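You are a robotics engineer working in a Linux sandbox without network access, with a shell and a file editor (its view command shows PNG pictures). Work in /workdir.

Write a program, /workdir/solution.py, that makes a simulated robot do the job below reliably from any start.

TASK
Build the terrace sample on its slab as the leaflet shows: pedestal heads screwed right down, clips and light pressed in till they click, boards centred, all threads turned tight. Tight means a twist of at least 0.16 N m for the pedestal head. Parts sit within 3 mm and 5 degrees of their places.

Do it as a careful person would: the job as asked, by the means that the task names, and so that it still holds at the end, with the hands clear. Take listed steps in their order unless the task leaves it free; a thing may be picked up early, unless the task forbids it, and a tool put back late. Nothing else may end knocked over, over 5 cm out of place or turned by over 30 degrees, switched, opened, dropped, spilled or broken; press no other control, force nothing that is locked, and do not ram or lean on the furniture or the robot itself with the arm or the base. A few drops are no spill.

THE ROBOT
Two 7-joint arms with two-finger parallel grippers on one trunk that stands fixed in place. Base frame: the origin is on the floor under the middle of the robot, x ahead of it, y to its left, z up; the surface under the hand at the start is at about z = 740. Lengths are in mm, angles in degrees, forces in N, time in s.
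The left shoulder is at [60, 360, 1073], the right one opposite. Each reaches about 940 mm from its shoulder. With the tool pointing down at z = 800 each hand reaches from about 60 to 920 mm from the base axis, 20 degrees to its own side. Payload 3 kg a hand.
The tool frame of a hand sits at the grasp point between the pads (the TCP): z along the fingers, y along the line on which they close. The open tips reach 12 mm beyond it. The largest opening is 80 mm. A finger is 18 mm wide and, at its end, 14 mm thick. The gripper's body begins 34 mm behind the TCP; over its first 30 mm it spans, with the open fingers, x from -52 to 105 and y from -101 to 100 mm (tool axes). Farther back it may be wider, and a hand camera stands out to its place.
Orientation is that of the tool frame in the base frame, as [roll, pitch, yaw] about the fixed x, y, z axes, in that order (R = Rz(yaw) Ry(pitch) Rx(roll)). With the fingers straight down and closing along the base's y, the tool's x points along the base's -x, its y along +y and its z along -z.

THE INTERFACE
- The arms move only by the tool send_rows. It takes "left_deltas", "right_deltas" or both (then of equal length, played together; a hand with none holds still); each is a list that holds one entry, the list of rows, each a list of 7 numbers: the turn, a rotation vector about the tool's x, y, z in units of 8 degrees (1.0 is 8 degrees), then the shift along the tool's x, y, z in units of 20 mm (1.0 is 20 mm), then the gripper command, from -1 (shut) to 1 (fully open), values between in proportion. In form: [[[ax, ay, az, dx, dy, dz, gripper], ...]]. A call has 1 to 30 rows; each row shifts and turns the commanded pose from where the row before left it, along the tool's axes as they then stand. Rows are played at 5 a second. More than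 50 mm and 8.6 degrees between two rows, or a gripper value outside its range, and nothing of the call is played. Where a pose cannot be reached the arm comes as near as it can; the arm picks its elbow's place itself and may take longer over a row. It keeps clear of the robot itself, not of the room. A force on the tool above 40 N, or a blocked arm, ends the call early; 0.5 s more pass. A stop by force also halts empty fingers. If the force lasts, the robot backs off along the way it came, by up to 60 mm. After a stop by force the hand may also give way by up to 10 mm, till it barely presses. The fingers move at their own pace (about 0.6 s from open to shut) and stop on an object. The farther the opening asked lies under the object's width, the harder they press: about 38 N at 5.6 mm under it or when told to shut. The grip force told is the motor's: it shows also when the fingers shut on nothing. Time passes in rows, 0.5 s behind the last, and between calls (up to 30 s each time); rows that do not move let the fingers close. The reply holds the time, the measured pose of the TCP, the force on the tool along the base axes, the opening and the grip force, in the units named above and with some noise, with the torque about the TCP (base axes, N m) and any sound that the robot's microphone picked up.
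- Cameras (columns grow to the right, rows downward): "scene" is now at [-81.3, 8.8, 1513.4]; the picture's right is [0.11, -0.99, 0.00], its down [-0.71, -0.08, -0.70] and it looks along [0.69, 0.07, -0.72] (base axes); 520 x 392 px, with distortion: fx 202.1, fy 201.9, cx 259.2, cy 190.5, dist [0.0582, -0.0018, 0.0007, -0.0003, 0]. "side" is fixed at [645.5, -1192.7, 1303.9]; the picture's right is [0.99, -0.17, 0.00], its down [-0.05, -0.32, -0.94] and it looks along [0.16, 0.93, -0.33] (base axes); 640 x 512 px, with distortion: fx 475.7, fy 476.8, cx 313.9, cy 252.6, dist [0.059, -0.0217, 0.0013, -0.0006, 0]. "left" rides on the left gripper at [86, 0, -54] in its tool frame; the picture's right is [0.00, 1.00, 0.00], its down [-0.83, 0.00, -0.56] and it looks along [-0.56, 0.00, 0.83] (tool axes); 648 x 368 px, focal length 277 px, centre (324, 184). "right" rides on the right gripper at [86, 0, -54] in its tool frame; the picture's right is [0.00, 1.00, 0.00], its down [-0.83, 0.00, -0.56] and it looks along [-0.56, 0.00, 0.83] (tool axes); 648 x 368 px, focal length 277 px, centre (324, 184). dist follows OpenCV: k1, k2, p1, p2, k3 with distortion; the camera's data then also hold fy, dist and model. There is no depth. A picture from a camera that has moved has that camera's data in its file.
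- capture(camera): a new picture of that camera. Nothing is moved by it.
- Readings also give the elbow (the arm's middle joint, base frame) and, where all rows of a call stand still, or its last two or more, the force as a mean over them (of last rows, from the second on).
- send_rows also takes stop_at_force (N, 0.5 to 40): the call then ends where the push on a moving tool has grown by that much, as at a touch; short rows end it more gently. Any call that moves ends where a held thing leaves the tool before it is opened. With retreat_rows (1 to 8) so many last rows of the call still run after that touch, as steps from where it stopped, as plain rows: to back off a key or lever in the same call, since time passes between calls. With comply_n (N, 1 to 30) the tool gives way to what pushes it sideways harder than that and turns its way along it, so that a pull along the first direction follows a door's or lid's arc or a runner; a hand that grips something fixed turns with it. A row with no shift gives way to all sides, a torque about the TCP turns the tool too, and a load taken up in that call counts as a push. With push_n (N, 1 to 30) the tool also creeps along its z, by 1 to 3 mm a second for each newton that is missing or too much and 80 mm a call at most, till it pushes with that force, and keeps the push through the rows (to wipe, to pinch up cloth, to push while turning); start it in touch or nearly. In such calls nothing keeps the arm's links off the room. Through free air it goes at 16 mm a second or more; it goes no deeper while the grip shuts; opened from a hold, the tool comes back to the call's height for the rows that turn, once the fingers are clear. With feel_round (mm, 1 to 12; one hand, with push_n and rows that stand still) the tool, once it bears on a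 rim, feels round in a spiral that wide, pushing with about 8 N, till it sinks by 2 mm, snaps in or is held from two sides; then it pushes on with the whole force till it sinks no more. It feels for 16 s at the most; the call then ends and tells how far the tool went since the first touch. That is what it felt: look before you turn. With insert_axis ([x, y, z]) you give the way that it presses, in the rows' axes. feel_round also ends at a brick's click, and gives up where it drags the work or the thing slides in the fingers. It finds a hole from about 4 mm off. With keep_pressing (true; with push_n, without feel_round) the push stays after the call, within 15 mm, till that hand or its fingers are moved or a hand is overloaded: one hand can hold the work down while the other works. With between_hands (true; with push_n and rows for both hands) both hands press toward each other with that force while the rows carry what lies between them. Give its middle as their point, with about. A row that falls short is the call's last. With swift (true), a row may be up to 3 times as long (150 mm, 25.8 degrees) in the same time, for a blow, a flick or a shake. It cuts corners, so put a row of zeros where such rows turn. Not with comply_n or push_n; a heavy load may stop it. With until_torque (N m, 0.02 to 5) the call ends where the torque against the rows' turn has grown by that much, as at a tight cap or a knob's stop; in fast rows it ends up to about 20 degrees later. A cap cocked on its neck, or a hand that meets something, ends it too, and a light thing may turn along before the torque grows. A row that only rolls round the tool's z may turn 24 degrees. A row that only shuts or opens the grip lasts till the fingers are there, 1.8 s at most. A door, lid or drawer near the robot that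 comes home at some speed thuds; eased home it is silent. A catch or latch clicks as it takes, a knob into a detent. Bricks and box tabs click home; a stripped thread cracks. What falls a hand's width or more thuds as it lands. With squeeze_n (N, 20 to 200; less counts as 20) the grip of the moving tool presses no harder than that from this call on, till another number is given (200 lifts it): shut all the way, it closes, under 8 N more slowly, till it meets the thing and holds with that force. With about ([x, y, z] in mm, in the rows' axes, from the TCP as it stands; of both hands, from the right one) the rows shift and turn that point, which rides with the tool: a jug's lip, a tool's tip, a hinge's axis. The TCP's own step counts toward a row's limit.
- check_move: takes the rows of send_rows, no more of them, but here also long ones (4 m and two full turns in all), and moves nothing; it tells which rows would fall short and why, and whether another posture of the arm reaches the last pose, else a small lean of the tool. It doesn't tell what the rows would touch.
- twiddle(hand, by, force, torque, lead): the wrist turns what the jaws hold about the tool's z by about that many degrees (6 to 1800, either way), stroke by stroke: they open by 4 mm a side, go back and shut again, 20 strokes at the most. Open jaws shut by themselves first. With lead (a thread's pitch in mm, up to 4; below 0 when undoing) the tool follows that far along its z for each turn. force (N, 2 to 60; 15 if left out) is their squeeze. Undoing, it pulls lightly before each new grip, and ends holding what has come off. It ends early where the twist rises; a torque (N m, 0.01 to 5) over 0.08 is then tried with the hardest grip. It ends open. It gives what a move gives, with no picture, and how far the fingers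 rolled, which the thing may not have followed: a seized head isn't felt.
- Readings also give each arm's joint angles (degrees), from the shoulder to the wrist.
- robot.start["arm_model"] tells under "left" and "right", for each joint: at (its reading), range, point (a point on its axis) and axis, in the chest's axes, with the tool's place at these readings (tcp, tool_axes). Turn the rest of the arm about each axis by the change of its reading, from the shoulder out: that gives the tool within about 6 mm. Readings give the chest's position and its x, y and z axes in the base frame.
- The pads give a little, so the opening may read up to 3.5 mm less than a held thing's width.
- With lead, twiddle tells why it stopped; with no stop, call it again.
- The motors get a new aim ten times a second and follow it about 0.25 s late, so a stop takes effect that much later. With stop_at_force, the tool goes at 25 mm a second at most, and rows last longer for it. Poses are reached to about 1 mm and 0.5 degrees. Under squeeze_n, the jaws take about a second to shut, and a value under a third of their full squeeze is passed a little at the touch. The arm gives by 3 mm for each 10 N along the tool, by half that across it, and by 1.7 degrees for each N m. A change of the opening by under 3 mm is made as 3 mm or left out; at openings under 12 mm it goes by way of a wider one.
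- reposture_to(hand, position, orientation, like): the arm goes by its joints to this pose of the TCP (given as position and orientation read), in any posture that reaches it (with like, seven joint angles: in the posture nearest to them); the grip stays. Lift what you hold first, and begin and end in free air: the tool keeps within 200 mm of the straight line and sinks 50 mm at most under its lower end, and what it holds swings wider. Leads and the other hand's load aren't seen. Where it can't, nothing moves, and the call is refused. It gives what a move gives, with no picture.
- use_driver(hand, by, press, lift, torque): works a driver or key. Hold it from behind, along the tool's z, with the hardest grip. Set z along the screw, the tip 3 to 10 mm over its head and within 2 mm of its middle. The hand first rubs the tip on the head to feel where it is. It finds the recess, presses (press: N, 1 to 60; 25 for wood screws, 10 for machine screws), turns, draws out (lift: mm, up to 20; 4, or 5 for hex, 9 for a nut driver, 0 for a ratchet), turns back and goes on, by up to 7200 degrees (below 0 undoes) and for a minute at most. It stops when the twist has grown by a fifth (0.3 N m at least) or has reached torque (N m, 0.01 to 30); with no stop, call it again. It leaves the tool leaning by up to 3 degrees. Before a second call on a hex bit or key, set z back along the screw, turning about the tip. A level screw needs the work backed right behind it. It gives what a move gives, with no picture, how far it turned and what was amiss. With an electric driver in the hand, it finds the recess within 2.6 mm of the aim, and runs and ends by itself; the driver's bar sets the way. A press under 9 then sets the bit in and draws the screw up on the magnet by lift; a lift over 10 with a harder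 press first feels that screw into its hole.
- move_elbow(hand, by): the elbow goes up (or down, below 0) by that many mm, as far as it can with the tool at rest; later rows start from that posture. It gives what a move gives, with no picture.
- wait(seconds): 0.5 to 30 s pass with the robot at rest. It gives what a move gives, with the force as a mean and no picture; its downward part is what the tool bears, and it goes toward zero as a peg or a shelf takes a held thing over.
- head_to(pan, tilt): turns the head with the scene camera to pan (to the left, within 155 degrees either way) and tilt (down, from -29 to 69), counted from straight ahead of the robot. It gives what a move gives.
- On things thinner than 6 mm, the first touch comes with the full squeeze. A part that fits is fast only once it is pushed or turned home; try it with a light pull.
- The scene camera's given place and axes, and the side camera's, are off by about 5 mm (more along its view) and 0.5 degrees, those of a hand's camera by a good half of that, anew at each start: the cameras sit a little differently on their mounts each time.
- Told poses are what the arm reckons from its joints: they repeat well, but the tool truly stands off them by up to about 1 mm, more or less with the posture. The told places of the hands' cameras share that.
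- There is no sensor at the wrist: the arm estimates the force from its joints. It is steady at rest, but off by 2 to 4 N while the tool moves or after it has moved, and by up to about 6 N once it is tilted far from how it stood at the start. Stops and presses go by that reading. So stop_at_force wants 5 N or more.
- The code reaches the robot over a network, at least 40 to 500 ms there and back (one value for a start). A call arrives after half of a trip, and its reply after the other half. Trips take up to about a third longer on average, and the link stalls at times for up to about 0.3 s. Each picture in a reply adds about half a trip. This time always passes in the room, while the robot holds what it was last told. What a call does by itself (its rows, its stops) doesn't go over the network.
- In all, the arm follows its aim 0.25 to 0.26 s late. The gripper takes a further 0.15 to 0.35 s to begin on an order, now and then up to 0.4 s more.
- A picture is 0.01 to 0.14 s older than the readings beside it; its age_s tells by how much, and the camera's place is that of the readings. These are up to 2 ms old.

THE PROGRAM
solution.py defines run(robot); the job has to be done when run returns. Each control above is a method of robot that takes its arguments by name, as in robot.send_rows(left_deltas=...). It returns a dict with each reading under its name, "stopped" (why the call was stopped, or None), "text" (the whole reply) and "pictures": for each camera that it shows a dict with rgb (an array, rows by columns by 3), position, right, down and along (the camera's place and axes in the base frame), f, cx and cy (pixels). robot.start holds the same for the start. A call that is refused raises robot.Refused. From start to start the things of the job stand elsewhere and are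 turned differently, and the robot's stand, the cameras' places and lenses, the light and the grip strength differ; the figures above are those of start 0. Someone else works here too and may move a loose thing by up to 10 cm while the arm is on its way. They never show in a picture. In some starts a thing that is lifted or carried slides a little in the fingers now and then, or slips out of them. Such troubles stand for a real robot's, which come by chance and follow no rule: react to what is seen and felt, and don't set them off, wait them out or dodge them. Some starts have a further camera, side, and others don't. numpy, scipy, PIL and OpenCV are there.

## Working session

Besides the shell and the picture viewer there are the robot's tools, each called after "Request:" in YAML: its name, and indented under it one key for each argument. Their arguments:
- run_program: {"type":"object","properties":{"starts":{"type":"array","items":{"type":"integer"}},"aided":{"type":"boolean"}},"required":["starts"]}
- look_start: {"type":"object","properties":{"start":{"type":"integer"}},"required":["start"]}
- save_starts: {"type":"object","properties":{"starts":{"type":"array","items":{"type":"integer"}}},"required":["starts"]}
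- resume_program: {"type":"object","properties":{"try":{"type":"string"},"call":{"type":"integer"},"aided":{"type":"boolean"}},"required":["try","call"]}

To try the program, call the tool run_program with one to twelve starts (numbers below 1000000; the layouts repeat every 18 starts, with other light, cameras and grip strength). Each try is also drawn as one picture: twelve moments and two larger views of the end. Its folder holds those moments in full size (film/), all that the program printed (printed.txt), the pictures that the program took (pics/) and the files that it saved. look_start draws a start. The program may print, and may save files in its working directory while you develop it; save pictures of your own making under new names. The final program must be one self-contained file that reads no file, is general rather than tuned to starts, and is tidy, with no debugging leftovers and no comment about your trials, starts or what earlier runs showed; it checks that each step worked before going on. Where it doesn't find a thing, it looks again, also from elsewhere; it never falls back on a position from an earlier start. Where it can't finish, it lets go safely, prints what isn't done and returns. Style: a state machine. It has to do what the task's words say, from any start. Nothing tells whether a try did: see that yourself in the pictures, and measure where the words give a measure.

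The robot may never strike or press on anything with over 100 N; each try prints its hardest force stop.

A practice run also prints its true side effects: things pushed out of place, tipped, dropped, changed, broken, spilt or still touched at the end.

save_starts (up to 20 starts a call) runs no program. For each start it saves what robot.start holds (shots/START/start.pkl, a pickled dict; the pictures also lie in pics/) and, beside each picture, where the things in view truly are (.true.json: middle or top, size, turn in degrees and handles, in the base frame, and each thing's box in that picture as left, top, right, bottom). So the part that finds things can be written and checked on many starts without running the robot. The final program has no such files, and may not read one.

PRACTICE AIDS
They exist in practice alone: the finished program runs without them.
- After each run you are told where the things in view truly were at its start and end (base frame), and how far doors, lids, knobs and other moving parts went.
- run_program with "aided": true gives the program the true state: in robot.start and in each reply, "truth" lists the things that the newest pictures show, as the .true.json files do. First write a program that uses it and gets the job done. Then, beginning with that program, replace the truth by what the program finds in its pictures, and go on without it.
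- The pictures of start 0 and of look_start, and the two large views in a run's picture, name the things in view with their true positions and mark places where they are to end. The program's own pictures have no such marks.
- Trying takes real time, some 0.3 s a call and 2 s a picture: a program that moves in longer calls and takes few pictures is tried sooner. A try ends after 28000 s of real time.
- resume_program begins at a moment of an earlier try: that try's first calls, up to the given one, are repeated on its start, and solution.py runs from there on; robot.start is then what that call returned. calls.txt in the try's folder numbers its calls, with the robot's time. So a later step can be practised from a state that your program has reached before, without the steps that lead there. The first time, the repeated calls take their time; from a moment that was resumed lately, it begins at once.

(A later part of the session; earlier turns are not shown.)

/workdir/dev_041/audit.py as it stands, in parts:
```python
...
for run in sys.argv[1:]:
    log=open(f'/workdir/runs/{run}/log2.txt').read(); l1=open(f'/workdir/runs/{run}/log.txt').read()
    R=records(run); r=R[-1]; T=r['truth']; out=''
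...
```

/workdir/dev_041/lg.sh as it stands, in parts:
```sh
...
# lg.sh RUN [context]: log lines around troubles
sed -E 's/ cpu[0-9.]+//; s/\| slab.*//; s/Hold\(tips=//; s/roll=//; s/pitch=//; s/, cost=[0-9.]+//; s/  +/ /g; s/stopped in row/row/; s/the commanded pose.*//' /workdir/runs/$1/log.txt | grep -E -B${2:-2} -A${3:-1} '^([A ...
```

Request:
run_program:
  starts: [241,242,243,244,245,246,247,248,249,250,251,252]

```text
start 241: the program ran to its end; ended at 1279 s after 770 calls; force stops 0; side effects: none; picture: runs/041_start241/film.png
truly, at the start (base frame, mm): pedestal slab middle [739.0, 75.0, 766.0], turned -96.0 degrees; joist pad middle [696.0, -297.0, 744.0], turned -94.0 degrees; joist pad middle [715.0, -360.0, 744.0], turned -83.0 degrees; joist pad middle [778.0, -292.0, 744.0], turned -88.0 degrees; joist pad middle [840.0, -386.0, 744.0], turned -87.0 degrees; aluminium joist middle [861.0, 417.0, 752.0], turned -13.0 degrees; aluminium joist middle [864.0, -240.0, 752.0], turned 0.0 degrees; reeded teak board middle [572.0, 380.0, 750.0], turned -88.0 degrees; drilled teak board middle [756.0, 368.0, 750.0], turned -89.0 degrees; reeded teak board middle [671.0, 393.0, 750.0], turned -89.0 degrees; pedestal head middle [701.0, -142.0, 766.0], turned -97.0 degrees; pedestal head middle [714.0, -225.0, 766.0], turned -85.0 degrees; pedestal head middle [780.0, -121.0, 766.0], turned -83.0 degrees; pedestal head middle [795.0, -220.0, 766.0], turned -95.0 degrees; board clip middle [589.0, -151.0, 754.0], turned -93.0 degrees; board clip middle [586.0, -199.0, 754.0], turned -93.0 degrees
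truly, at the end (base frame, mm): 
GRASP: the jaws didn't close on the joist
SIGHT: the joist isn't where it was
CARRY: the board left the fingers
GRASP: the board has been moved
LOWER: the board doesn't go into its place
LOWER: the board doesn't go into its place
LOWER: the board doesn't go into its place
LOWER: the board doesn't go into its place
CARRY: the left arm was stopped: stopped in row 4 (left hand): the held thing left the tool; the commanded pose is now the measured one
LOWER: the board doesn't go into its place
LOWER: the board doesn't go into its place
LOWER: the board doesn't go into its place
LOWER: the board doesn't go into its place
Not done: board, board, drilled board, light

start 242: the program ran to its end; ended at 952 s after 600 calls; force stops 0; side effects: none; picture: runs/041_start242/film.png
truly, at the start (base frame, mm): pedestal slab middle [726.0, 75.0, 766.0], turned -94.0 degrees; joist pad middle [708.0, -269.0, 744.0], turned -76.0 degrees; joist pad middle [677.0, -352.0, 744.0], turned -105.0 degrees; joist pad middle [770.0, -276.0, 744.0], turned -87.0 degrees; joist pad middle [826.0, -400.0, 744.0], turned -58.0 degrees; aluminium joist middle [860.0, 387.0, 752.0], turned 4.0 degrees; aluminium joist middle [892.0, -251.0, 752.0], turned -25.0 degrees; reeded teak board middle [583.0, 381.0, 750.0], turned -83.0 degrees; drilled teak board middle [761.0, 363.0, 750.0], turned -88.0 degrees; reeded teak board middle [680.0, 365.0, 750.0], turned -90.0 degrees; pedestal head middle [713.0, -126.0, 766.0], turned -91.0 degrees; pedestal head middle [712.0, -195.0, 766.0], turned -93.0 degrees; pedestal head middle [789.0, -124.0, 766.0], turned -89.0 degrees; pedestal head middle [785.0, -203.0, 766.0], turned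 -86.0 degrees; board clip middle [564.0, -123.0, 754.0], turned -85.0 degrees; board clip middle [568.0, -171.0, 754.0], turned -85.0 degrees
truly, at the end (base frame, mm): pedestal slab middle [708.0, 73.0, 766.0], turned -95.0 degrees; joist pad middle [802.0, 145.0, 807.0], turned -37.0 degrees; joist pad middle [628.0, 160.0, 807.0], turned -50.0 degrees; joist pad middle [613.0, 2.0, 807.0], turned -41.0 degrees; joist pad middle [788.0, -14.0, 807.0], turned -33.0 degrees; aluminium joist middle [715.0, 152.0, 823.0], turned 85.0 degrees; aluminium joist middle [700.0, -5.0, 823.0], turned -95.0 degrees; reeded teak board middle [772.0, 67.0, 846.0], turned -95.0 degrees; drilled teak board middle [707.0, 73.0, 846.0], turned -95.0 degrees; reeded teak board middle [641.0, 80.0, 846.0], turned -96.0 degrees; pedestal head middle [803.0, 145.0, 804.0], turned -54.0 degrees; pedestal head middle [628.0, 161.0, 804.0], turned -37.0 degrees; pedestal head middle [613.0, 2.0, 804.0], turned -68.0 degrees; pedestal head middle [788.0, -15.0, 804.0], turned -64.0 degrees; board clip middle [715.0, 152.0, 837.0], turned -61.0 degrees; board clip middle [766.0, -12.0, 837.0], turned -76.0 degrees
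CARRY: the left arm was stopped: stopped in row 5 (left hand): the held thing left the tool; the commanded pose is now the measured one

start 243: the program ran to its end; ended at 925 s after 558 calls; force stops 0; side effects: none; picture: runs/041_start243/film.png
truly, at the start (base frame, mm): pedestal slab middle [716.0, 63.0, 766.0], turned -98.0 degrees; joist pad middle [698.0, -282.0, 744.0], turned -91.0 degrees; joist pad middle [643.0, -376.0, 744.0], turned -78.0 degrees; joist pad middle [768.0, -291.0, 744.0], turned -100.0 degrees; joist pad middle [725.0, -383.0, 744.0], turned -104.0 degrees; aluminium joist middle [842.0, 392.0, 752.0], turned 2.0 degrees; aluminium joist middle [876.0, -260.0, 752.0], turned 10.0 degrees; reeded teak board middle [568.0, 373.0, 750.0], turned -92.0 degrees; drilled teak board middle [765.0, 364.0, 750.0], turned -90.0 degrees; reeded teak board middle [660.0, 359.0, 750.0], turned -95.0 degrees; pedestal head middle [715.0, -143.0, 766.0], turned -90.0 degrees; pedestal head middle [693.0, -217.0, 766.0], turned -95.0 degrees; pedestal head middle [794.0, -132.0, 766.0], turned -87.0 degrees; pedestal head middle [769.0, -219.0, 766.0], turned -85.0 degrees; board clip middle [566.0, -148.0, 754.0], turned -86.0 degrees; board clip middle [569.0, -196.0, 754.0], turned -86.0 degrees
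truly, at the end (base frame, mm): pedestal slab middle [697.0, 63.0, 766.0], turned -98.0 degrees; joist pad middle [772.0, -29.0, 807.0], turned -70.0 degrees; joist pad middle [598.0, -4.0, 807.0], turned -42.0 degrees; joist pad middle [795.0, 129.0, 807.0], turned -64.0 degrees; joist pad middle [622.0, 155.0, 807.0], turned -52.0 degrees; aluminium joist middle [707.0, 142.0, 823.0], turned 82.0 degrees; aluminium joist middle [684.0, -16.0, 823.0], turned -99.0 degrees; reeded teak board middle [762.0, 53.0, 846.0], turned -98.0 degrees; drilled teak board middle [695.0, 64.0, 846.0], turned -98.0 degrees; reeded teak board middle [630.0, 72.0, 846.0], turned -98.0 degrees; pedestal head middle [795.0, 129.0, 804.0], turned -67.0 degrees; pedestal head middle [621.0, 155.0, 804.0], turned -43.0 degrees; pedestal head middle [598.0, -3.0, 804.0], turned -83.0 degrees; pedestal head middle [772.0, -29.0, 804.0], turned -53.0 degrees; board clip middle [707.0, 142.0, 837.0], turned -64.0 degrees; board clip middle [619.0, -7.0, 837.0], turned -65.0 degrees

start 244: the program ran to its end; ended at 975 s after 590 calls; force stops 0; side effects: none; picture: runs/041_start244/film.png
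truly, at the start (base frame, mm): pedestal slab middle [741.0, 61.0, 766.0], turned -90.0 degrees; joist pad middle [714.0, -294.0, 744.0], turned -119.0 degrees; joist pad middle [672.0, -397.0, 744.0], turned -99.0 degrees; joist pad middle [792.0, -296.0, 744.0], turned -94.0 degrees; joist pad middle [757.0, -364.0, 744.0], turned -92.0 degrees; aluminium joist middle [903.0, 398.0, 752.0], turned -22.0 degrees; aluminium joist middle [863.0, -245.0, 752.0], turned -3.0 degrees; reeded teak board middle [584.0, 403.0, 750.0], turned -88.0 degrees; drilled teak board middle [764.0, 342.0, 750.0], turned -88.0 degrees; reeded teak board middle [671.0, 341.0, 750.0], turned -93.0 degrees; pedestal head middle [700.0, -125.0, 766.0], turned -84.0 degrees; pedestal head middle [702.0, -206.0, 766.0], turned -101.0 degrees; pedestal head middle [795.0, -144.0, 766.0], turned -89.0 degrees; pedestal head middle [776.0, -221.0, 766.0], turned -88.0 degrees; board clip middle [588.0, -127.0, 754.0], turned -93.0 degrees; board clip middle [586.0, -175.0, 754.0], turned -93.0 degrees
truly, at the end (base frame, mm): pedestal slab middle [722.0, 59.0, 766.0], turned -92.0 degrees; joist pad middle [636.0, 141.0, 807.0], turned -90.0 degrees; joist pad middle [807.0, -23.0, 807.0], turned -70.0 degrees; joist pad middle [811.0, 137.0, 807.0], turned -50.0 degrees; joist pad middle [631.0, -19.0, 807.0], turned -49.0 degrees; aluminium joist middle [723.0, 139.0, 823.0], turned -92.0 degrees; aluminium joist middle [719.0, -20.0, 823.0], turned -92.0 degrees; reeded teak board middle [655.0, 61.0, 846.0], turned -92.0 degrees; drilled teak board middle [720.0, 59.0, 846.0], turned -92.0 degrees; reeded teak board middle [786.0, 58.0, 846.0], turned -92.0 degrees; pedestal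 head middle [812.0, 137.0, 804.0], turned -59.0 degrees; pedestal head middle [636.0, 142.0, 804.0], turned -53.0 degrees; pedestal head middle [631.0, -18.0, 804.0], turned -63.0 degrees; pedestal head middle [807.0, -23.0, 804.0], turned -58.0 degrees; board clip middle [789.0, 137.0, 837.0], turned -64.0 degrees; board clip middle [723.0, 139.0, 837.0], turned -77.0 degrees

start 245: the program ran to its end; ended at 974 s after 599 calls; force stops 0; side effects: none; picture: runs/041_start245/film.png
truly, at the start (base frame, mm): pedestal slab middle [744.0, 54.0, 766.0], turned -93.0 degrees; joist pad middle [696.0, -276.0, 744.0], turned -91.0 degrees; joist pad middle [643.0, -363.0, 744.0], turned -100.0 degrees; joist pad middle [715.0, -336.0, 744.0], turned -93.0 degrees; joist pad middle [782.0, -392.0, 744.0], turned -102.0 degrees; aluminium joist middle [852.0, 416.0, 752.0], turned -9.0 degrees; aluminium joist middle [855.0, -253.0, 752.0], turned 4.0 degrees; reeded teak board middle [570.0, 384.0, 750.0], turned -90.0 degrees; drilled teak board middle [763.0, 349.0, 750.0], turned -90.0 degrees; reeded teak board middle [661.0, 358.0, 750.0], turned -96.0 degrees; pedestal head middle [690.0, -134.0, 766.0], turned -99.0 degrees; pedestal head middle [709.0, -211.0, 766.0], turned -87.0 degrees; pedestal head middle [780.0, -143.0, 766.0], turned -84.0 degrees; pedestal head middle [785.0, -213.0, 766.0], turned -90.0 degrees; board clip middle [574.0, -135.0, 754.0], turned -96.0 degrees; board clip middle [569.0, -182.0, 754.0], turned -96.0 degrees
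truly, at the end (base frame, mm): pedestal slab middle [724.0, 53.0, 766.0], turned -93.0 degrees; joist pad middle [816.0, 127.0, 807.0], turned -80.0 degrees; joist pad middle [631.0, -21.0, 807.0], turned -44.0 degrees; joist pad middle [640.0, 137.0, 807.0], turned -51.0 degrees; joist pad middle [806.0, -32.0, 807.0], turned -68.0 degrees; aluminium joist middle [728.0, 132.0, 823.0], turned 87.0 degrees; aluminium joist middle [718.0, -26.0, 823.0], turned -93.0 degrees; reeded teak board middle [788.0, 50.0, 846.0], turned -93.0 degrees; drilled teak board middle [722.0, 54.0, 846.0], turned -93.0 degrees; reeded teak board middle [657.0, 58.0, 846.0], turned -94.0 degrees; pedestal head middle [816.0, 127.0, 804.0], turned -72.0 degrees; pedestal head middle [807.0, -33.0, 804.0], turned -57.0 degrees; pedestal head middle [641.0, 138.0, 804.0], turned -54.0 degrees; pedestal head middle [631.0, -22.0, 804.0], turned -45.0 degrees; marker light middle [722.0, 54.0, 858.0], turned -99.0 degrees; clip holder middle [588.0, -218.0, 746.0], turned -96.0 degrees
LOWER: the right arm was stopped: stopped in row 3 (right hand): the held thing left the tool; the commanded pose is now the measured one
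CARRY: the joist left the fingers

start 246: the program ran to its end; ended at 956 s after 599 calls; force stops 0; side effects: none; picture: runs/041_start246/film.png
truly, at the start (base frame, mm): pedestal slab middle [708.0, 80.0, 766.0], turned -90.0 degrees; joist pad middle [710.0, -301.0, 744.0], turned -92.0 degrees; joist pad middle [673.0, -395.0, 744.0], turned -59.0 degrees; joist pad middle [796.0, -289.0, 744.0], turned -81.0 degrees; joist pad middle [814.0, -389.0, 744.0], turned -103.0 degrees; aluminium joist middle [837.0, 334.0, 752.0], turned 1.0 degrees; aluminium joist middle [898.0, -222.0, 752.0], turned 10.0 degrees; reeded teak board middle [586.0, 417.0, 750.0], turned -95.0 degrees; drilled teak board middle [759.0, 401.0, 750.0], turned -87.0 degrees; reeded teak board middle [675.0, 380.0, 750.0], turned -90.0 degrees; pedestal head middle [710.0, -113.0, 766.0], turned -86.0 degrees; pedestal head middle [711.0, -185.0, 766.0], turned -92.0 degrees; pedestal head middle [783.0, -132.0, 766.0], turned -84.0 degrees; pedestal head middle [819.0, -222.0, 766.0], turned -90.0 degrees; board clip middle [594.0, -143.0, 754.0], turned -94.0 degrees; board clip middle [590.0, -191.0, 754.0], turned -94.0 degrees
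truly, at the end (base frame, mm): pedestal slab middle [690.0, 79.0, 766.0], turned -91.0 degrees; joist pad middle [599.0, 1.0, 807.0], turned -64.0 degrees; joist pad middle [775.0, -3.0, 807.0], turned -30.0 degrees; joist pad middle [779.0, 156.0, 807.0], turned -37.0 degrees; joist pad middle [604.0, 160.0, 807.0], turned -59.0 degrees; aluminium joist middle [691.0, 158.0, 823.0], turned 89.0 degrees; aluminium joist middle [687.0, 0.0, 823.0], turned -91.0 degrees; reeded teak board middle [623.0, 80.0, 846.0], turned -92.0 degrees; drilled teak board middle [688.0, 79.0, 846.0], turned -91.0 degrees; reeded teak board middle [754.0, 77.0, 846.0], turned -91.0 degrees; pedestal head middle [780.0, 157.0, 804.0], turned -29.0 degrees; pedestal head middle [776.0, -3.0, 804.0], turned -66.0 degrees; pedestal head middle [604.0, 161.0, 804.0], turned -55.0 degrees; pedestal head middle [600.0, 1.0, 804.0], turned -59.0 degrees; board clip middle [691.0, 158.0, 837.0], turned -63.0 degrees; board clip middle [687.0, 0.0, 837.0], turned -77.0 degrees
SIGHT: the fingers have no room at the joist

start 247: the program ran to its end; ended at 860 s after 557 calls; force stops 0; side effects: none; picture: runs/041_start247/film.png
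truly, at the start (base frame, mm): pedestal slab middle [734.0, 69.0, 766.0], turned -84.0 degrees; joist pad middle [712.0, -292.0, 744.0], turned -94.0 degrees; joist pad middle [656.0, -386.0, 744.0], turned -123.0 degrees; joist pad middle [775.0, -284.0, 744.0], turned -89.0 degrees; joist pad middle [777.0, -356.0, 744.0], turned -112.0 degrees; aluminium joist middle [878.0, 374.0, 752.0], turned 0.0 degrees; aluminium joist middle [876.0, -267.0, 752.0], turned 16.0 degrees; reeded teak board middle [596.0, 398.0, 750.0], turned -85.0 degrees; drilled teak board middle [804.0, 363.0, 750.0], turned -95.0 degrees; reeded teak board middle [710.0, 401.0, 750.0], turned -94.0 degrees; pedestal head middle [717.0, -144.0, 766.0], turned -91.0 degrees; pedestal head middle [693.0, -219.0, 766.0], turned -92.0 degrees; pedestal head middle [788.0, -140.0, 766.0], turned -89.0 degrees; pedestal head middle [785.0, -213.0, 766.0], turned -90.0 degrees; board clip middle [580.0, -142.0, 754.0], turned -91.0 degrees; board clip middle [579.0, -190.0, 754.0], turned -91.0 degrees
truly, at the end (base frame, mm): pedestal slab middle [715.0, 73.0, 766.0], turned -84.0 degrees; joist pad middle [619.0, 143.0, 807.0], turned -58.0 degrees; joist pad middle [795.0, 160.0, 807.0], turned -102.0 degrees; joist pad middle [810.0, 2.0, 807.0], turned -68.0 degrees; joist pad middle [635.0, -15.0, 807.0], turned -76.0 degrees; aluminium joist middle [707.0, 152.0, 823.0], turned 96.0 degrees; aluminium joist middle [722.0, -6.0, 823.0], turned -84.0 degrees; reeded teak board middle [780.0, 78.0, 846.0], turned -84.0 degrees; drilled teak board middle [714.0, 72.0, 846.0], turned -84.0 degrees; reeded teak board middle [649.0, 67.0, 846.0], turned -85.0 degrees; pedestal head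 middle [795.0, 161.0, 804.0], turned -68.0 degrees; pedestal head middle [811.0, 2.0, 804.0], turned -55.0 degrees; pedestal head middle [636.0, -15.0, 804.0], turned -53.0 degrees; pedestal head middle [620.0, 144.0, 804.0], turned -52.0 degrees; board clip middle [772.0, 158.0, 837.0], turned -70.0 degrees; board clip middle [707.0, 152.0, 837.0], turned -70.0 degrees

start 248: the program ran to its end; ended at 1002 s after 598 calls; force stops 0; side effects: none; picture: runs/041_start248/film.png
truly, at the start (base frame, mm): pedestal slab middle [742.0, 54.0, 766.0], turned -92.0 degrees; joist pad middle [696.0, -280.0, 744.0], turned -87.0 degrees; joist pad middle [646.0, -391.0, 744.0], turned -86.0 degrees; joist pad middle [784.0, -299.0, 744.0], turned -87.0 degrees; joist pad middle [815.0, -406.0, 744.0], turned -98.0 degrees; aluminium joist middle [837.0, 335.0, 752.0], turned -1.0 degrees; aluminium joist middle [888.0, -250.0, 752.0], turned -11.0 degrees; reeded teak board middle [577.0, 396.0, 750.0], turned -90.0 degrees; drilled teak board middle [765.0, 371.0, 750.0], turned -92.0 degrees; reeded teak board middle [653.0, 341.0, 750.0], turned -90.0 degrees; pedestal head middle [706.0, -137.0, 766.0], turned -75.0 degrees; pedestal head middle [693.0, -213.0, 766.0], turned -94.0 degrees; pedestal head middle [790.0, -130.0, 766.0], turned -99.0 degrees; pedestal head middle [777.0, -219.0, 766.0], turned -81.0 degrees; board clip middle [554.0, -138.0, 754.0], turned -80.0 degrees; board clip middle [562.0, -185.0, 754.0], turned -80.0 degrees
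truly, at the end (base frame, mm): pedestal slab middle [722.0, 52.0, 766.0], turned -93.0 degrees; joist pad middle [638.0, 135.0, 807.0], turned -54.0 degrees; joist pad middle [630.0, -24.0, 807.0], turned -60.0 degrees; joist pad middle [806.0, -32.0, 807.0], turned -70.0 degrees; aluminium joist middle [725.0, 131.0, 823.0], turned 87.0 degrees; aluminium joist middle [718.0, -28.0, 823.0], turned -93.0 degrees; reeded teak board middle [786.0, 49.0, 846.0], turned -93.0 degrees; drilled teak board middle [721.0, 52.0, 846.0], turned -93.0 degrees; reeded teak board middle [655.0, 55.0, 846.0], turned -93.0 degrees; pedestal head middle [813.0, 128.0, 804.0], turned -29.0 degrees; pedestal head middle [638.0, 136.0, 804.0], turned -52.0 degrees; pedestal head middle [630.0, -24.0, 804.0], turned -88.0 degrees; pedestal head middle [806.0, -32.0, 804.0], turned -48.0 degrees; marker light middle [721.0, 52.0, 858.0], turned -50.0 degrees; clip holder middle [591.0, -213.0, 746.0], turned -80.0 degrees

start 249: the program ran to its end; ended at 1001 s after 592 calls; force stops 0; side effects: none; picture: runs/041_start249/film.png
truly, at the start (base frame, mm): pedestal slab middle [748.0, 60.0, 766.0], turned -87.0 degrees; joist pad middle [697.0, -296.0, 744.0], turned -113.0 degrees; joist pad middle [680.0, -396.0, 744.0], turned -116.0 degrees; joist pad middle [796.0, -280.0, 744.0], turned -91.0 degrees; joist pad middle [783.0, -348.0, 744.0], turned -54.0 degrees; aluminium joist middle [865.0, 399.0, 752.0], turned 8.0 degrees; aluminium joist middle [884.0, -267.0, 752.0], turned 12.0 degrees; reeded teak board middle [583.0, 390.0, 750.0], turned -87.0 degrees; drilled teak board middle [772.0, 367.0, 750.0], turned -95.0 degrees; reeded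 teak board middle [676.0, 385.0, 750.0], turned -85.0 degrees; pedestal head middle [710.0, -131.0, 766.0], turned -79.0 degrees; pedestal head middle [705.0, -222.0, 766.0], turned -98.0 degrees; pedestal head middle [786.0, -125.0, 766.0], turned -90.0 degrees; pedestal head middle [791.0, -213.0, 766.0], turned -93.0 degrees; board clip middle [564.0, -120.0, 754.0], turned -89.0 degrees; board clip middle [565.0, -168.0, 754.0], turned -89.0 degrees
truly, at the end (base frame, mm): pedestal slab middle [729.0, 56.0, 766.0], turned -90.0 degrees; joist pad middle [641.0, 136.0, 807.0], turned -83.0 degrees; joist pad middle [816.0, -24.0, 807.0], turned -86.0 degrees; joist pad middle [817.0, 135.0, 807.0], turned -62.0 degrees; joist pad middle [640.0, -23.0, 807.0], turned -10.0 degrees; aluminium joist middle [729.0, 136.0, 823.0], turned 90.0 degrees; aluminium joist middle [728.0, -23.0, 823.0], turned -90.0 degrees; reeded teak board middle [663.0, 57.0, 846.0], turned -90.0 degrees; drilled teak board middle [728.0, 57.0, 846.0], turned -90.0 degrees; reeded teak board middle [794.0, 56.0, 846.0], turned -90.0 degrees; pedestal head middle [818.0, 136.0, 804.0], turned -78.0 degrees; pedestal head middle [641.0, -23.0, 804.0], turned -69.0 degrees; pedestal head middle [642.0, 137.0, 804.0], turned -59.0 degrees; pedestal head middle [817.0, -24.0, 804.0], turned -64.0 degrees; board clip middle [663.0, 136.0, 837.0], turned -74.0 degrees; board clip middle [794.0, -23.0, 837.0], turned -89.0 degrees
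SIGHT: the head isn't where it was

start 250: the program ran to its end; ended at 1042 s after 609 calls; force stops 0; side effects: none; picture: runs/041_start250/film.png
truly, at the start (base frame, mm): pedestal slab middle [739.0, 55.0, 766.0], turned -88.0 degrees; joist pad middle [702.0, -295.0, 744.0], turned -92.0 degrees; joist pad middle [695.0, -390.0, 744.0], turned -111.0 degrees; joist pad middle [762.0, -289.0, 744.0], turned -77.0 degrees; joist pad middle [781.0, -399.0, 744.0], turned -77.0 degrees; aluminium joist middle [864.0, 410.0, 752.0], turned 5.0 degrees; aluminium joist middle [849.0, -255.0, 752.0], turned -1.0 degrees; reeded teak board middle [589.0, 402.0, 750.0], turned -98.0 degrees; drilled teak board middle [758.0, 333.0, 750.0], turned -92.0 degrees; reeded teak board middle [680.0, 365.0, 750.0], turned -90.0 degrees; pedestal head middle [702.0, -130.0, 766.0], turned -90.0 degrees; pedestal head middle [702.0, -213.0, 766.0], turned -90.0 degrees; pedestal head middle [772.0, -137.0, 766.0], turned -88.0 degrees; pedestal head middle [782.0, -215.0, 766.0], turned -91.0 degrees; board clip middle [585.0, -151.0, 754.0], turned -99.0 degrees; board clip middle [578.0, -198.0, 754.0], turned -99.0 degrees
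truly, at the end (base frame, mm): pedestal slab middle [722.0, 55.0, 766.0], turned -89.0 degrees; joist pad middle [634.0, -27.0, 807.0], turned -75.0 degrees; joist pad middle [632.0, 133.0, 807.0], turned -66.0 degrees; joist pad middle [808.0, 136.0, 807.0], turned -46.0 degrees; joist pad middle [810.0, -24.0, 807.0], turned -46.0 degrees; aluminium joist middle [720.0, 134.0, 823.0], turned 91.0 degrees; aluminium joist middle [722.0, -25.0, 823.0], turned -89.0 degrees; reeded teak board middle [786.0, 56.0, 846.0], turned -89.0 degrees; drilled teak board middle [720.0, 56.0, 846.0], turned -89.0 degrees; reeded teak board middle [655.0, 53.0, 846.0], turned -89.0 degrees; pedestal head middle [635.0, -27.0, 804.0], turned -88.0 degrees; pedestal head middle [633.0, 133.0, 804.0], turned -117.0 degrees; pedestal head middle [809.0, 136.0, 804.0], turned -100.0 degrees; pedestal head middle [811.0, -24.0, 804.0], turned -56.0 degrees; board clip middle [786.0, 135.0, 837.0], turned -83.0 degrees; board clip middle [720.0, 134.0, 837.0], turned -83.0 degrees
SIGHT: the head isn't where it was
GRASP: a finger met something beside the head
GRASP: a finger met something beside the head
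GRASP: a finger met something beside the head
GRASP: a finger met something beside the head
GRASP: a finger met something beside the head

start 251: the program ran to its end; ended at 1095 s after 619 calls; force stops 0; side effects: none; picture: runs/041_start251/film.png
truly, at the start (base frame, mm): pedestal slab middle [746.0, 76.0, 766.0], turned -94.0 degrees; joist pad middle [714.0, -293.0, 744.0], turned -90.0 degrees; joist pad middle [706.0, -362.0, 744.0], turned -105.0 degrees; joist pad middle [790.0, -287.0, 744.0], turned -87.0 degrees; joist pad middle [869.0, -357.0, 744.0], turned -69.0 degrees; aluminium joist middle [861.0, 377.0, 752.0], turned 3.0 degrees; aluminium joist middle [859.0, -211.0, 752.0], turned -5.0 degrees; reeded teak board middle [591.0, 409.0, 750.0], turned -93.0 degrees; drilled teak board middle [769.0, 378.0, 750.0], turned -88.0 degrees; reeded teak board middle [680.0, 365.0, 750.0], turned -90.0 degrees; pedestal head middle [638.0, -120.0, 766.0], turned -95.0 degrees; pedestal head middle [701.0, -218.0, 766.0], turned -77.0 degrees; pedestal head middle [781.0, -130.0, 766.0], turned -104.0 degrees; pedestal head middle [785.0, -213.0, 766.0], turned -90.0 degrees; board clip middle [576.0, -189.0, 754.0], turned -91.0 degrees; board clip middle [575.0, -237.0, 754.0], turned -91.0 degrees
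truly, at the end (base frame, mm): pedestal slab middle [726.0, 71.0, 766.0], turned -95.0 degrees; joist pad middle [805.0, -17.0, 807.0], turned -81.0 degrees; joist pad middle [646.0, 158.0, 807.0], turned -50.0 degrees; joist pad middle [821.0, 142.0, 807.0], turned -47.0 degrees; joist pad middle [631.0, 0.0, 807.0], turned 16.0 degrees; aluminium joist middle [733.0, 150.0, 823.0], turned 85.0 degrees; aluminium joist middle [718.0, -8.0, 823.0], turned -95.0 degrees; reeded teak board middle [659.0, 78.0, 846.0], turned -95.0 degrees; drilled teak board middle [725.0, 72.0, 846.0], turned -95.0 degrees; reeded teak board middle [790.0, 64.0, 846.0], turned -95.0 degrees; pedestal head middle [821.0, 142.0, 804.0], turned -58.0 degrees; pedestal head middle [646.0, 159.0, 804.0], turned -21.0 degrees; pedestal head middle [631.0, 0.0, 804.0], turned -77.0 degrees; pedestal head middle [806.0, -17.0, 804.0], turned -68.0 degrees; board clip middle [798.0, 144.0, 837.0], turned -67.0 degrees; board clip middle [652.0, -1.0, 837.0], turned -68.0 degrees
GRASP: the joist left the fingers

start 252: the program ran to its end; ended at 1079 s after 638 calls; force stops 0; side effects: none; picture: runs/041_start252/film.png
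truly, at the start (base frame, mm): pedestal slab middle [715.0, 59.0, 766.0], turned -94.0 degrees; joist pad middle [710.0, -287.0, 744.0], turned -82.0 degrees; joist pad middle [723.0, -404.0, 744.0], turned -89.0 degrees; joist pad middle [784.0, -301.0, 744.0], turned -86.0 degrees; joist pad middle [799.0, -401.0, 744.0], turned -116.0 degrees; aluminium joist middle [851.0, 347.0, 752.0], turned 4.0 degrees; aluminium joist middle [893.0, -253.0, 752.0], turned 15.0 degrees; reeded teak board middle [590.0, 362.0, 750.0], turned -90.0 degrees; drilled teak board middle [772.0, 385.0, 750.0], turned -88.0 degrees; reeded teak board middle [682.0, 361.0, 750.0], turned -96.0 degrees; pedestal head middle [704.0, -135.0, 766.0], turned -83.0 degrees; pedestal head middle [703.0, -211.0, 766.0], turned -85.0 degrees; pedestal head middle [791.0, -140.0, 766.0], turned -85.0 degrees; pedestal head middle [785.0, -213.0, 766.0], turned -90.0 degrees; board clip middle [563.0, -150.0, 754.0], turned -80.0 degrees; board clip middle [571.0, -197.0, 754.0], turned -80.0 degrees
truly, at the end (base frame, mm): pedestal slab middle [691.0, 60.0, 766.0], turned -95.0 degrees; joist pad middle [784.0, 133.0, 807.0], turned -41.0 degrees; joist pad middle [772.0, -28.0, 807.0], turned -64.0 degrees; joist pad middle [596.0, -14.0, 807.0], turned -60.0 degrees; joist pad middle [609.0, 146.0, 807.0], turned -76.0 degrees; aluminium joist middle [697.0, 140.0, 823.0], turned 85.0 degrees; aluminium joist middle [685.0, -21.0, 823.0], turned -95.0 degrees; reeded teak board middle [757.0, 54.0, 846.0], turned -95.0 degrees; drilled teak board middle [691.0, 59.0, 846.0], turned -95.0 degrees; reeded teak board middle [626.0, 66.0, 846.0], turned -95.0 degrees; pedestal head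 middle [772.0, -27.0, 804.0], turned -56.0 degrees; pedestal head middle [597.0, -13.0, 804.0], turned 57.0 degrees; pedestal head middle [609.0, 146.0, 804.0], turned -55.0 degrees; board clip middle [632.0, 145.0, 837.0], turned -72.0 degrees; board clip middle [763.0, 135.0, 837.0], turned -56.0 degrees; board clip middle [750.0, -26.0, 837.0], turned -68.0 degrees
CARRY: the head left the fingers
CARRY: the right arm was stopped: stopped in row 4 (right hand): the held thing left the tool; the commanded pose is now the measured one
GRASP: the joist left the fingers
```

View /workdir/runs/041_start241/film.png

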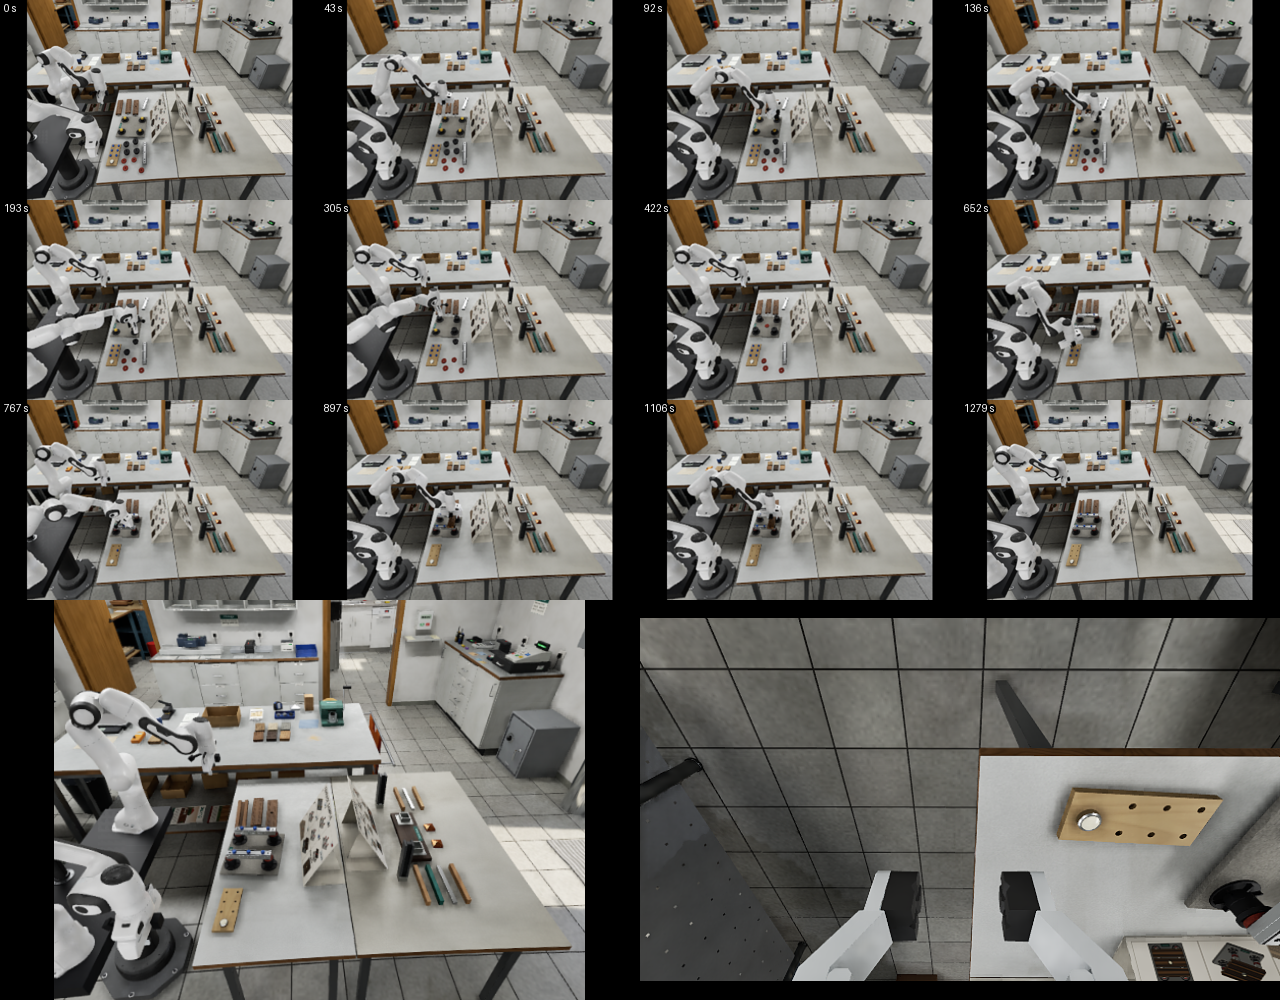

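```bash
cd /workdir && cat dev/mont.py; grep -n wait runs/041_start241/calls.txt | cut -d: -f2 | tr '\n' ';'; echo; ls runs/041_start241/pics/*.png | tail -90 | xargs -n1 basename | tr '\n' ' '; echo; grep capture runs/041_start241/calls.txt | awk '{print NR":"$1}' | tail -70 | tr '\n' ' '
```

```text
import sys, cv2, numpy as np
# mont.py out scale cols files...
out,sc,cols=sys.argv[1],float(sys.argv[2]),int(sys.argv[3])
ims=[]
for f in sys.argv[4:]:
    a=cv2.imread(f)[::-1,::-1]
    a=cv2.resize(a,None,fx=sc,fy=sc,interpolation=cv2.INTER_CUBIC if sc>1 else cv2.INTER_AREA).copy()
    cv2.putText(a,f.split('/')[-1],(4,a.shape[0]-6),0,0.5,(0,255,255),1)
    ims.append(a)
while len(ims)%cols: ims.append(np.zeros_like(ims[0]))
cv2.imwrite(out,np.vstack([np.hstack(ims[i:i+cols]) for i in range(0,len(ims),cols)]))
315 578.7 s wait;319 584.8 s wait;487 817.2 s wait;509 863.8 s wait;528 891.2 s wait;558 939.0 s wait;584 979.0 s wait;614 1026.9 s wait;632 1053.6 s wait;662 1109.3 s wait;692 1157.3 s wait;718 1196.6 s wait;748 1243.8 s wait;
020_right.png 024_left.png 040_right.png 044_left.png 053_left.png 095_left.png 099_right.png 107_right.png 146_right.png 148_right.png 156_right.png 193_right.png 195_right.png 203_right.png 239_right.png 241_right.png 250_right.png 260_left.png 268_left.png 277_left.png 280_right.png 287_right.png 296_right.png 298_right.png 305_right.png 314_right.png 316_right.png 324_right.png 333_right.png 336_left.png 343_left.png 352_left.png 355_right.png 363_right.png 368_right.png 375_right.png 383_right.png 387_left.png 394_left.png 407_left.png 409_left.png 417_left.png 431_left.png 434_right.png 442_right.png 457_right.png 460_left.png 467_left.png 481_left.png 484_right.png 491_right.png 505_right.png 507_right.png 514_right.png 527_right.png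 530_left.png 533_left.png 542_left.png 544_left.png 546_left.png 552_left.png 555_left.png 557_left.png 559_left.png 561_left.png 565_left.png 567_left.png 574_left.png 584_left.png 615_left.png 624_left.png 632_left.png 642_left.png 673_left.png 681_left.png 692_left.png 694_left.png 696_left.png 698_left.png 700_left.png 702_left.png 704_left.png 712_left.png 723_left.png 753_left.png 762_left.png 770_left.png 780_left.png 811_left.png 819_left.png 
27:239 28:246 29:254 30:256 31:263 32:271 33:273 34:281 35:289 36:292 37:299 38:307 39:310 40:318 41:322 42:329 43:337 44:340 45:347 46:360 47:362 48:369 49:383 50:386 51:393 52:408 53:411 54:418 55:431 56:434 57:441 58:454 59:456 60:463 61:476 62:479 63:481 64:490 65:492 66:494 67:500 68:502 69:504 70:506 71:508 72:512 73:514 74:521 75:531 76:561 77:569 78:577 79:587 80:617 81:625 82:635 83:637 84:639 85:641 86:643 87:645 88:647 89:655 90:665 91:695 92:703 93:711 94:721 95:751 96:759 
```

```bash
cd /workdir/runs/041_start241/pics && python3 /workdir/dev/mont.py /workdir/tmp/v.png 0.85 3 527_right.png 530_left.png 542_left.png 546_left.png 555_left.png 574_left.png 584_left.png 632_left.png 712_left.png
```

```text
(no output)
```

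View /workdir/tmp/v.png

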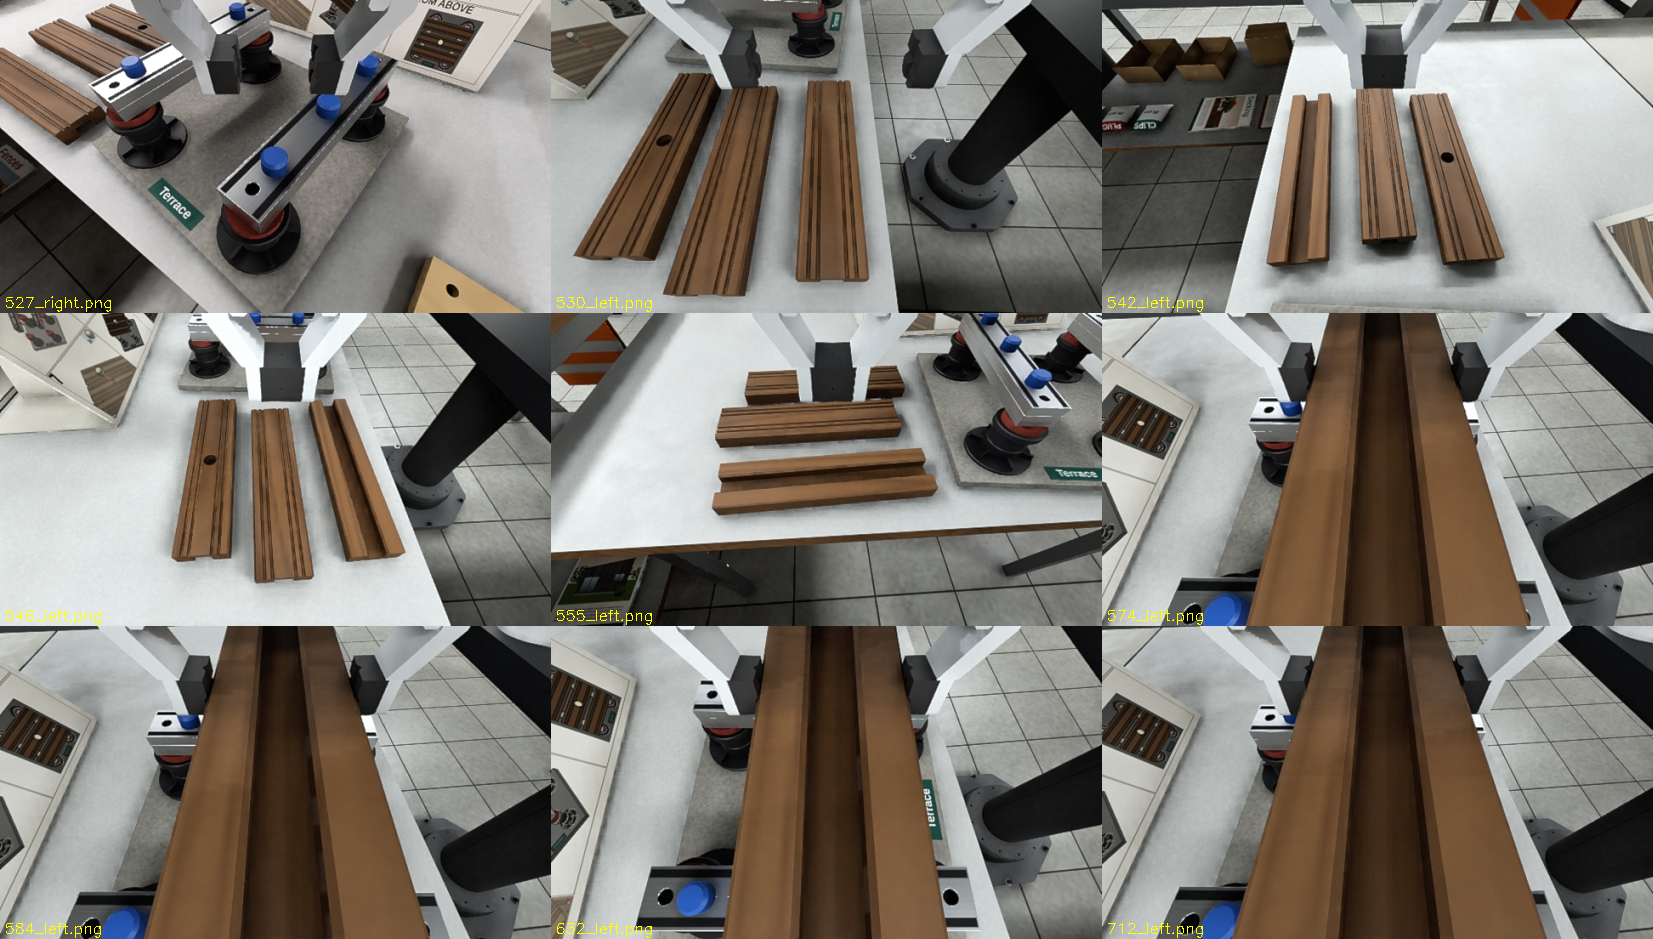

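```bash
cd /workdir && grep -H "FIND_FALLEN" runs/*/log.txt | grep -E "joist|board" | sed -E 's/ cpu[0-9.]+//; s/\| slab.*//; s/  +/ /g; s#runs/##; s#/log.txt##' | cut -c1-140 | head -40; sed -n '/^def evidence/,$p' dev/p3_vision.py
```

```text
015_start9:[355] t780 SEARCH>FIND_FALLEN 
019_start9:[279] t534 FIND_FALLEN>CHOOSE joist [ 861.3 -200.6 739.5] err [ 0.3 0.4 -0.4] dyaw -0.4 tilt 0.0/0 
019_start9:[301] t912 FIND_FALLEN>CHOOSE joist [ 257.5 -251.4 813.9] err [-478.6 -193.5 46.8] dyaw -14.1 tilt 49.0/104 
019_start9:[444] t935 FIND_FALLEN>CHOOSE joist [ 230.8 -368.2 752.4] err [-506.8 -310.2 -16.9] dyaw -41.2 tilt 61.5/104 
019_start9:[482] t1043 FIND_FALLEN>CHOOSE joist [720.9 176.6 749.4] err [ 14.1 40.1 -63. ] dyaw 30.3 tilt 27.7/0 
019_start9:[518] t1213 FIND_FALLEN>CHOOSE joist [307.9 -41.5 785.1] err [-427.3 16.5 18.9] dyaw -36.3 tilt 43.2/104 
020_start9:[441] t755 FIND_FALLEN>CHOOSE board [565.1 371.4 739.6] err [-0.9 -0.6 -0.1] dyaw -0.5 tilt 5.8/0 
020_start9:[483] t836 FIND_FALLEN>CHOOSE board [546. 254. 740.1] err [-0.4 -0.2 0.4] dyaw 0.0 tilt 3.9/180 
022_start108:[473] t811 FIND_FALLEN>CHOOSE board [679.2 360.2 738.8] err [ 0.2 0.2 -0.8] dyaw 0.3 tilt 0.0/0 
026_start119:[462] t787 FIND_FALLEN>CHOOSE board [578.2 384.6 740.5] err [ 0.2 -0.4 0.9] dyaw 0.1 tilt 0.0/0 
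026_start119:[563] t933 FIND_FALLEN>CHOOSE board [567.8 384. 740.2] err [-0.2 0. 0.6] dyaw -0.0 tilt 0.0/0 
026_start121:[491] t876 FIND_FALLEN>CHECK board [718.7 170.9 833.3] err [-0.3 -0.1 -2.3] dyaw -0.2 tilt 0.0/0 
026_start121:[508] t912 FIND_FALLEN>CHECK board [718.8 170.9 833.1] err [-0.2 -0.1 -2.5] dyaw -0.2 tilt 0.0/0 
026_start121:[525] t948 FIND_FALLEN>CHECK board [718.7 170.8 833.2] err [-0.3 -0.2 -2.4] dyaw -0.2 tilt 0.0/0 
026_start121:[542] t984 FIND_FALLEN>CHECK board [718.7 170.9 833.3] err [-0.3 -0.1 -2.3] dyaw -0.2 tilt 0.0/0 
026_start121:[559] t1022 FIND_FALLEN>CHECK board [718.9 170.9 833.1] err [-0.1 -0.1 -2.5] dyaw -0.2 tilt 0.0/0 
026_start121:[576] t1060 FIND_FALLEN>CHECK board [718.9 171. 833.3] err [-0.1 0. -2.3] dyaw -0.2 tilt 0.0/0 
026_start121:[593] t1097 FIND_FALLEN>CHECK board [718.6 170.9 833.3] err [-0.4 -0.1 -2.3] dyaw -0.2 tilt 0.0/0 
026_start121:[610] t1135 FIND_FALLEN>CHECK board [718.7 171.1 833.1] err [-0.3 0.1 -2.5] dyaw -0.2 tilt 0.0/0 
026_start121:[627] t1171 FIND_FALLEN>CHECK board [718.7 170.8 833.2] err [-0.3 -0.2 -2.4] dyaw -0.2 tilt 0.0/0 
026_start121:[644] t1207 FIND_FALLEN>CHECK board [718.9 171. 833.3] err [-0.1 -0. -2.3] dyaw -0.2 tilt 0.0/0 
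026_start121:[661] t1244 FIND_FALLEN>CHECK board [718.6 170.9 833.2] err [-0.4 -0.1 -2.4] dyaw -0.2 tilt 0.0/0 
026_start121:[678] t1282 FIND_FALLEN>CHECK board [718.9 171.1 833.4] err [-0.1 0.1 -2.2] dyaw -0.2 tilt 0.0/0 
026_start121:[695] t1319 FIND_FALLEN>CHECK board [718.9 170.9 833.3] err [-0.1 -0.1 -2.3] dyaw -0.2 tilt 0.0/0 
026_start121:[712] t1357 FIND_FALLEN>CHECK board [718.6 170.9 833.4] err [-0.4 -0.1 -2.2] dyaw -0.2 tilt 0.0/0 
026_start123:FIND_FALLEN: no board is to be seen
026_start123:[468] t974 FIND_FALLEN>RECOVER board [ 700. -450. 739.8] err [ -37. -512. -95.8] dyaw -1.0 tilt 0.0/0 
026_start123:[526] t1027 SEARCH>FIND_FALLEN 
026_start123:FIND_FALLEN: no board is to be seen
026_start123:[617] t1253 SEARCH>FIND_FALLEN 
026_start123:FIND_FALLEN: no board is to be seen
029_start119:[462] t788 FIND_FALLEN>CHOOSE board [568.7 384.4 740.3] err [-0.3 -0.6 0.7] dyaw 0.3 tilt 0.0/0 
031_start121:[498] t899 FIND_FALLEN>CHOOSE board [590.6 493.6 738. ] err [-0.4 -0.4 -1.6] dyaw -0.4 tilt 0.0/0 
032_start119:[462] t799 FIND_FALLEN>RECOVER board [570.4 383.6 741. ] err [-90.6 25.6 1.4] dyaw 6.0 tilt 0.0/0 
032_start119:[476] t835 FIND_FALLEN>CHOOSE board [664.6 205.7 758.5] err [-0.5 -0.8 -0.3] dyaw 0.4 tilt 9.1/6 
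032_start119:[538] t956 FIND_FALLEN>CHOOSE board [634.7 208.5 758.9] err [0.1 0.1 0.7] dyaw 0.2 tilt 16.1/14 
032_start119:[561] t1026 FIND_FALLEN>CHOOSE board [634.6 208.4 758.9] err [-0.1 0.1 0.7] dyaw 0.2 tilt 16.6/14 
032_start119:[588] t1085 FIND_FALLEN>CHOOSE board [634.6 208.4 758.6] err [-0. 0. 0.5] dyaw 0.2 tilt 16.1/14 
032_start119:[611] t1145 FIND_FALLEN>CHOOSE board [634.6 208.5 758.8] err [-0.1 0.2 0.6] dyaw 0.1 tilt 16.4/14 
032_start119:[634] t1211 FIND_FALLEN>CHOOSE board [634.6 208.3 758.6] err [-0.1 -0.1 0.5] dyaw 0.1 tilt 15.9/14 
def evidence(shot, colour, parts, table):
    """How much each pixel speaks for an unknown thing of that colour. Where known things may hide one, it is undecided."""
    alike, tall = np.zeros((2, *shot.rgb.shape[:2]), np.float32)
    for solids, place in [(part.kind.solids, part.pose) for part in parts] + shot.fingers:
        for solid in solids:
            points = apply(inverse(shot.camera) @ place, solid.points)
            if (points[:, 2] > 20).sum() > 3:
                hull = cv2.convexHull(np.int32(shot.pixels(points[points[:, 2] > 20])))
                if place[2, 3] + solid.top > table + 30:
                    cv2.fillConvexPoly(tall, hull, UNDECIDED)
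                if (solid.colour or "dark") == colour and (solid.colour or place[2, 3] > table + 30):
                    cv2.fillConvexPoly(alike, hull, 1 - UNDECIDED)
    values = np.maximum(shot.mask(colour) * (1 - cv2.dilate(alike, np.ones((7, 7)))), tall)
    return np.pad(cv2.GaussianBlur(values, (0, 0), 1.2), 1, constant_values=UNDECIDED)


def guess_poses(shots, maps, kind, around, reach):
    """Poses near a place, however tilted, in which a part fills out what the maps show; the likeliest first.

    Many random poses are each improved by random steps, which get smaller from round to round.
    """
    def cover(points):
        for shot, values in zip(shots, maps):
            pixels = np.rint(shot.pixels(apply(inverse(shot.camera), points))).astype(int) + 1
            yield values[pixels[..., 1].clip(0, values.shape[0] - 1), pixels[..., 0].clip(0, values.shape[1] - 1)]

    def in_range(points):
        near = (abs(points - around) < (reach, reach, 130)).all(-1)
        return near & (points[..., 0] > TABLE_X[0]) & (points[..., 0] < TABLE_X[1])

    chance, tries, steps = np.random.default_rng(0), 200, 10
    model = np.vstack([solid.points for solid in kind.solids if solid.colour == kind.colour])
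    centre, extent = model.mean(0), np.ptp(model, axis=0).clip(15)
    model = chance.choice(model, 80) - centre
    model = np.vstack([model, model * (1 + 12 / extent)])
    cloud = around + chance.uniform((-reach, -reach, 0), (reach, reach, 130), (200000, 3))
    odds = np.prod(list(cover(cloud)), axis=0, dtype=float) ** 3 * in_range(cloud) + 1e-12
    middles = chance.choice(cloud, tries, p=odds / odds.sum())
    steepest = 180 if kind.tilts else 45 if kind.period else 90
    turns = Rotation.from_euler("ZYZ", chance.uniform(0, (360, steepest, 360), (tries, 3)), degrees=True).as_matrix()
    for spread in np.geomspace(1, 0.06, 24):
        moves = chance.normal(size=(2, tries, steps, 3)) * spread * chance.random((2, tries, steps, 1))
        moves[:, :, 0] = 0
        middles = middles[:, None] + (moves[0] * extent / 2) @ turns.transpose(0, 2, 1)
        turns = turns[:, None] @ Rotation.from_rotvec(moves[1].reshape(-1, 3)).as_matrix().reshape(tries, steps, 3, 3)
        points = middles[:, :, None] + model @ turns.transpose(0, 1, 3, 2)
        inner, outer = np.mean(list(cover(points)), axis=0).reshape(tries, steps, 2, -1).mean(3).transpose(2, 0, 1)
        sunk = (around[2] - points[:, :, :80, 2].min(2)).clip(0)
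        barred = ~in_range(middles) | (turns[..., 2, 2] < math.cos(math.radians(steepest)))
        scores = inner - 0.5 * outer - 0.02 * sunk - barred
        best = np.arange(tries), scores.argmax(1)
        middles, turns, scores = middles[best], turns[best], scores[best]
    found = []
    for index in np.argsort(-scores):
        place = pose(middles[index], turns[index]) @ pose(-centre)
        if scores[index] > 0.25 and all(norm((place - other)[:3, 2:] * (20, 1)) > 12 for other in found):
            found.append(place)
    return found
```

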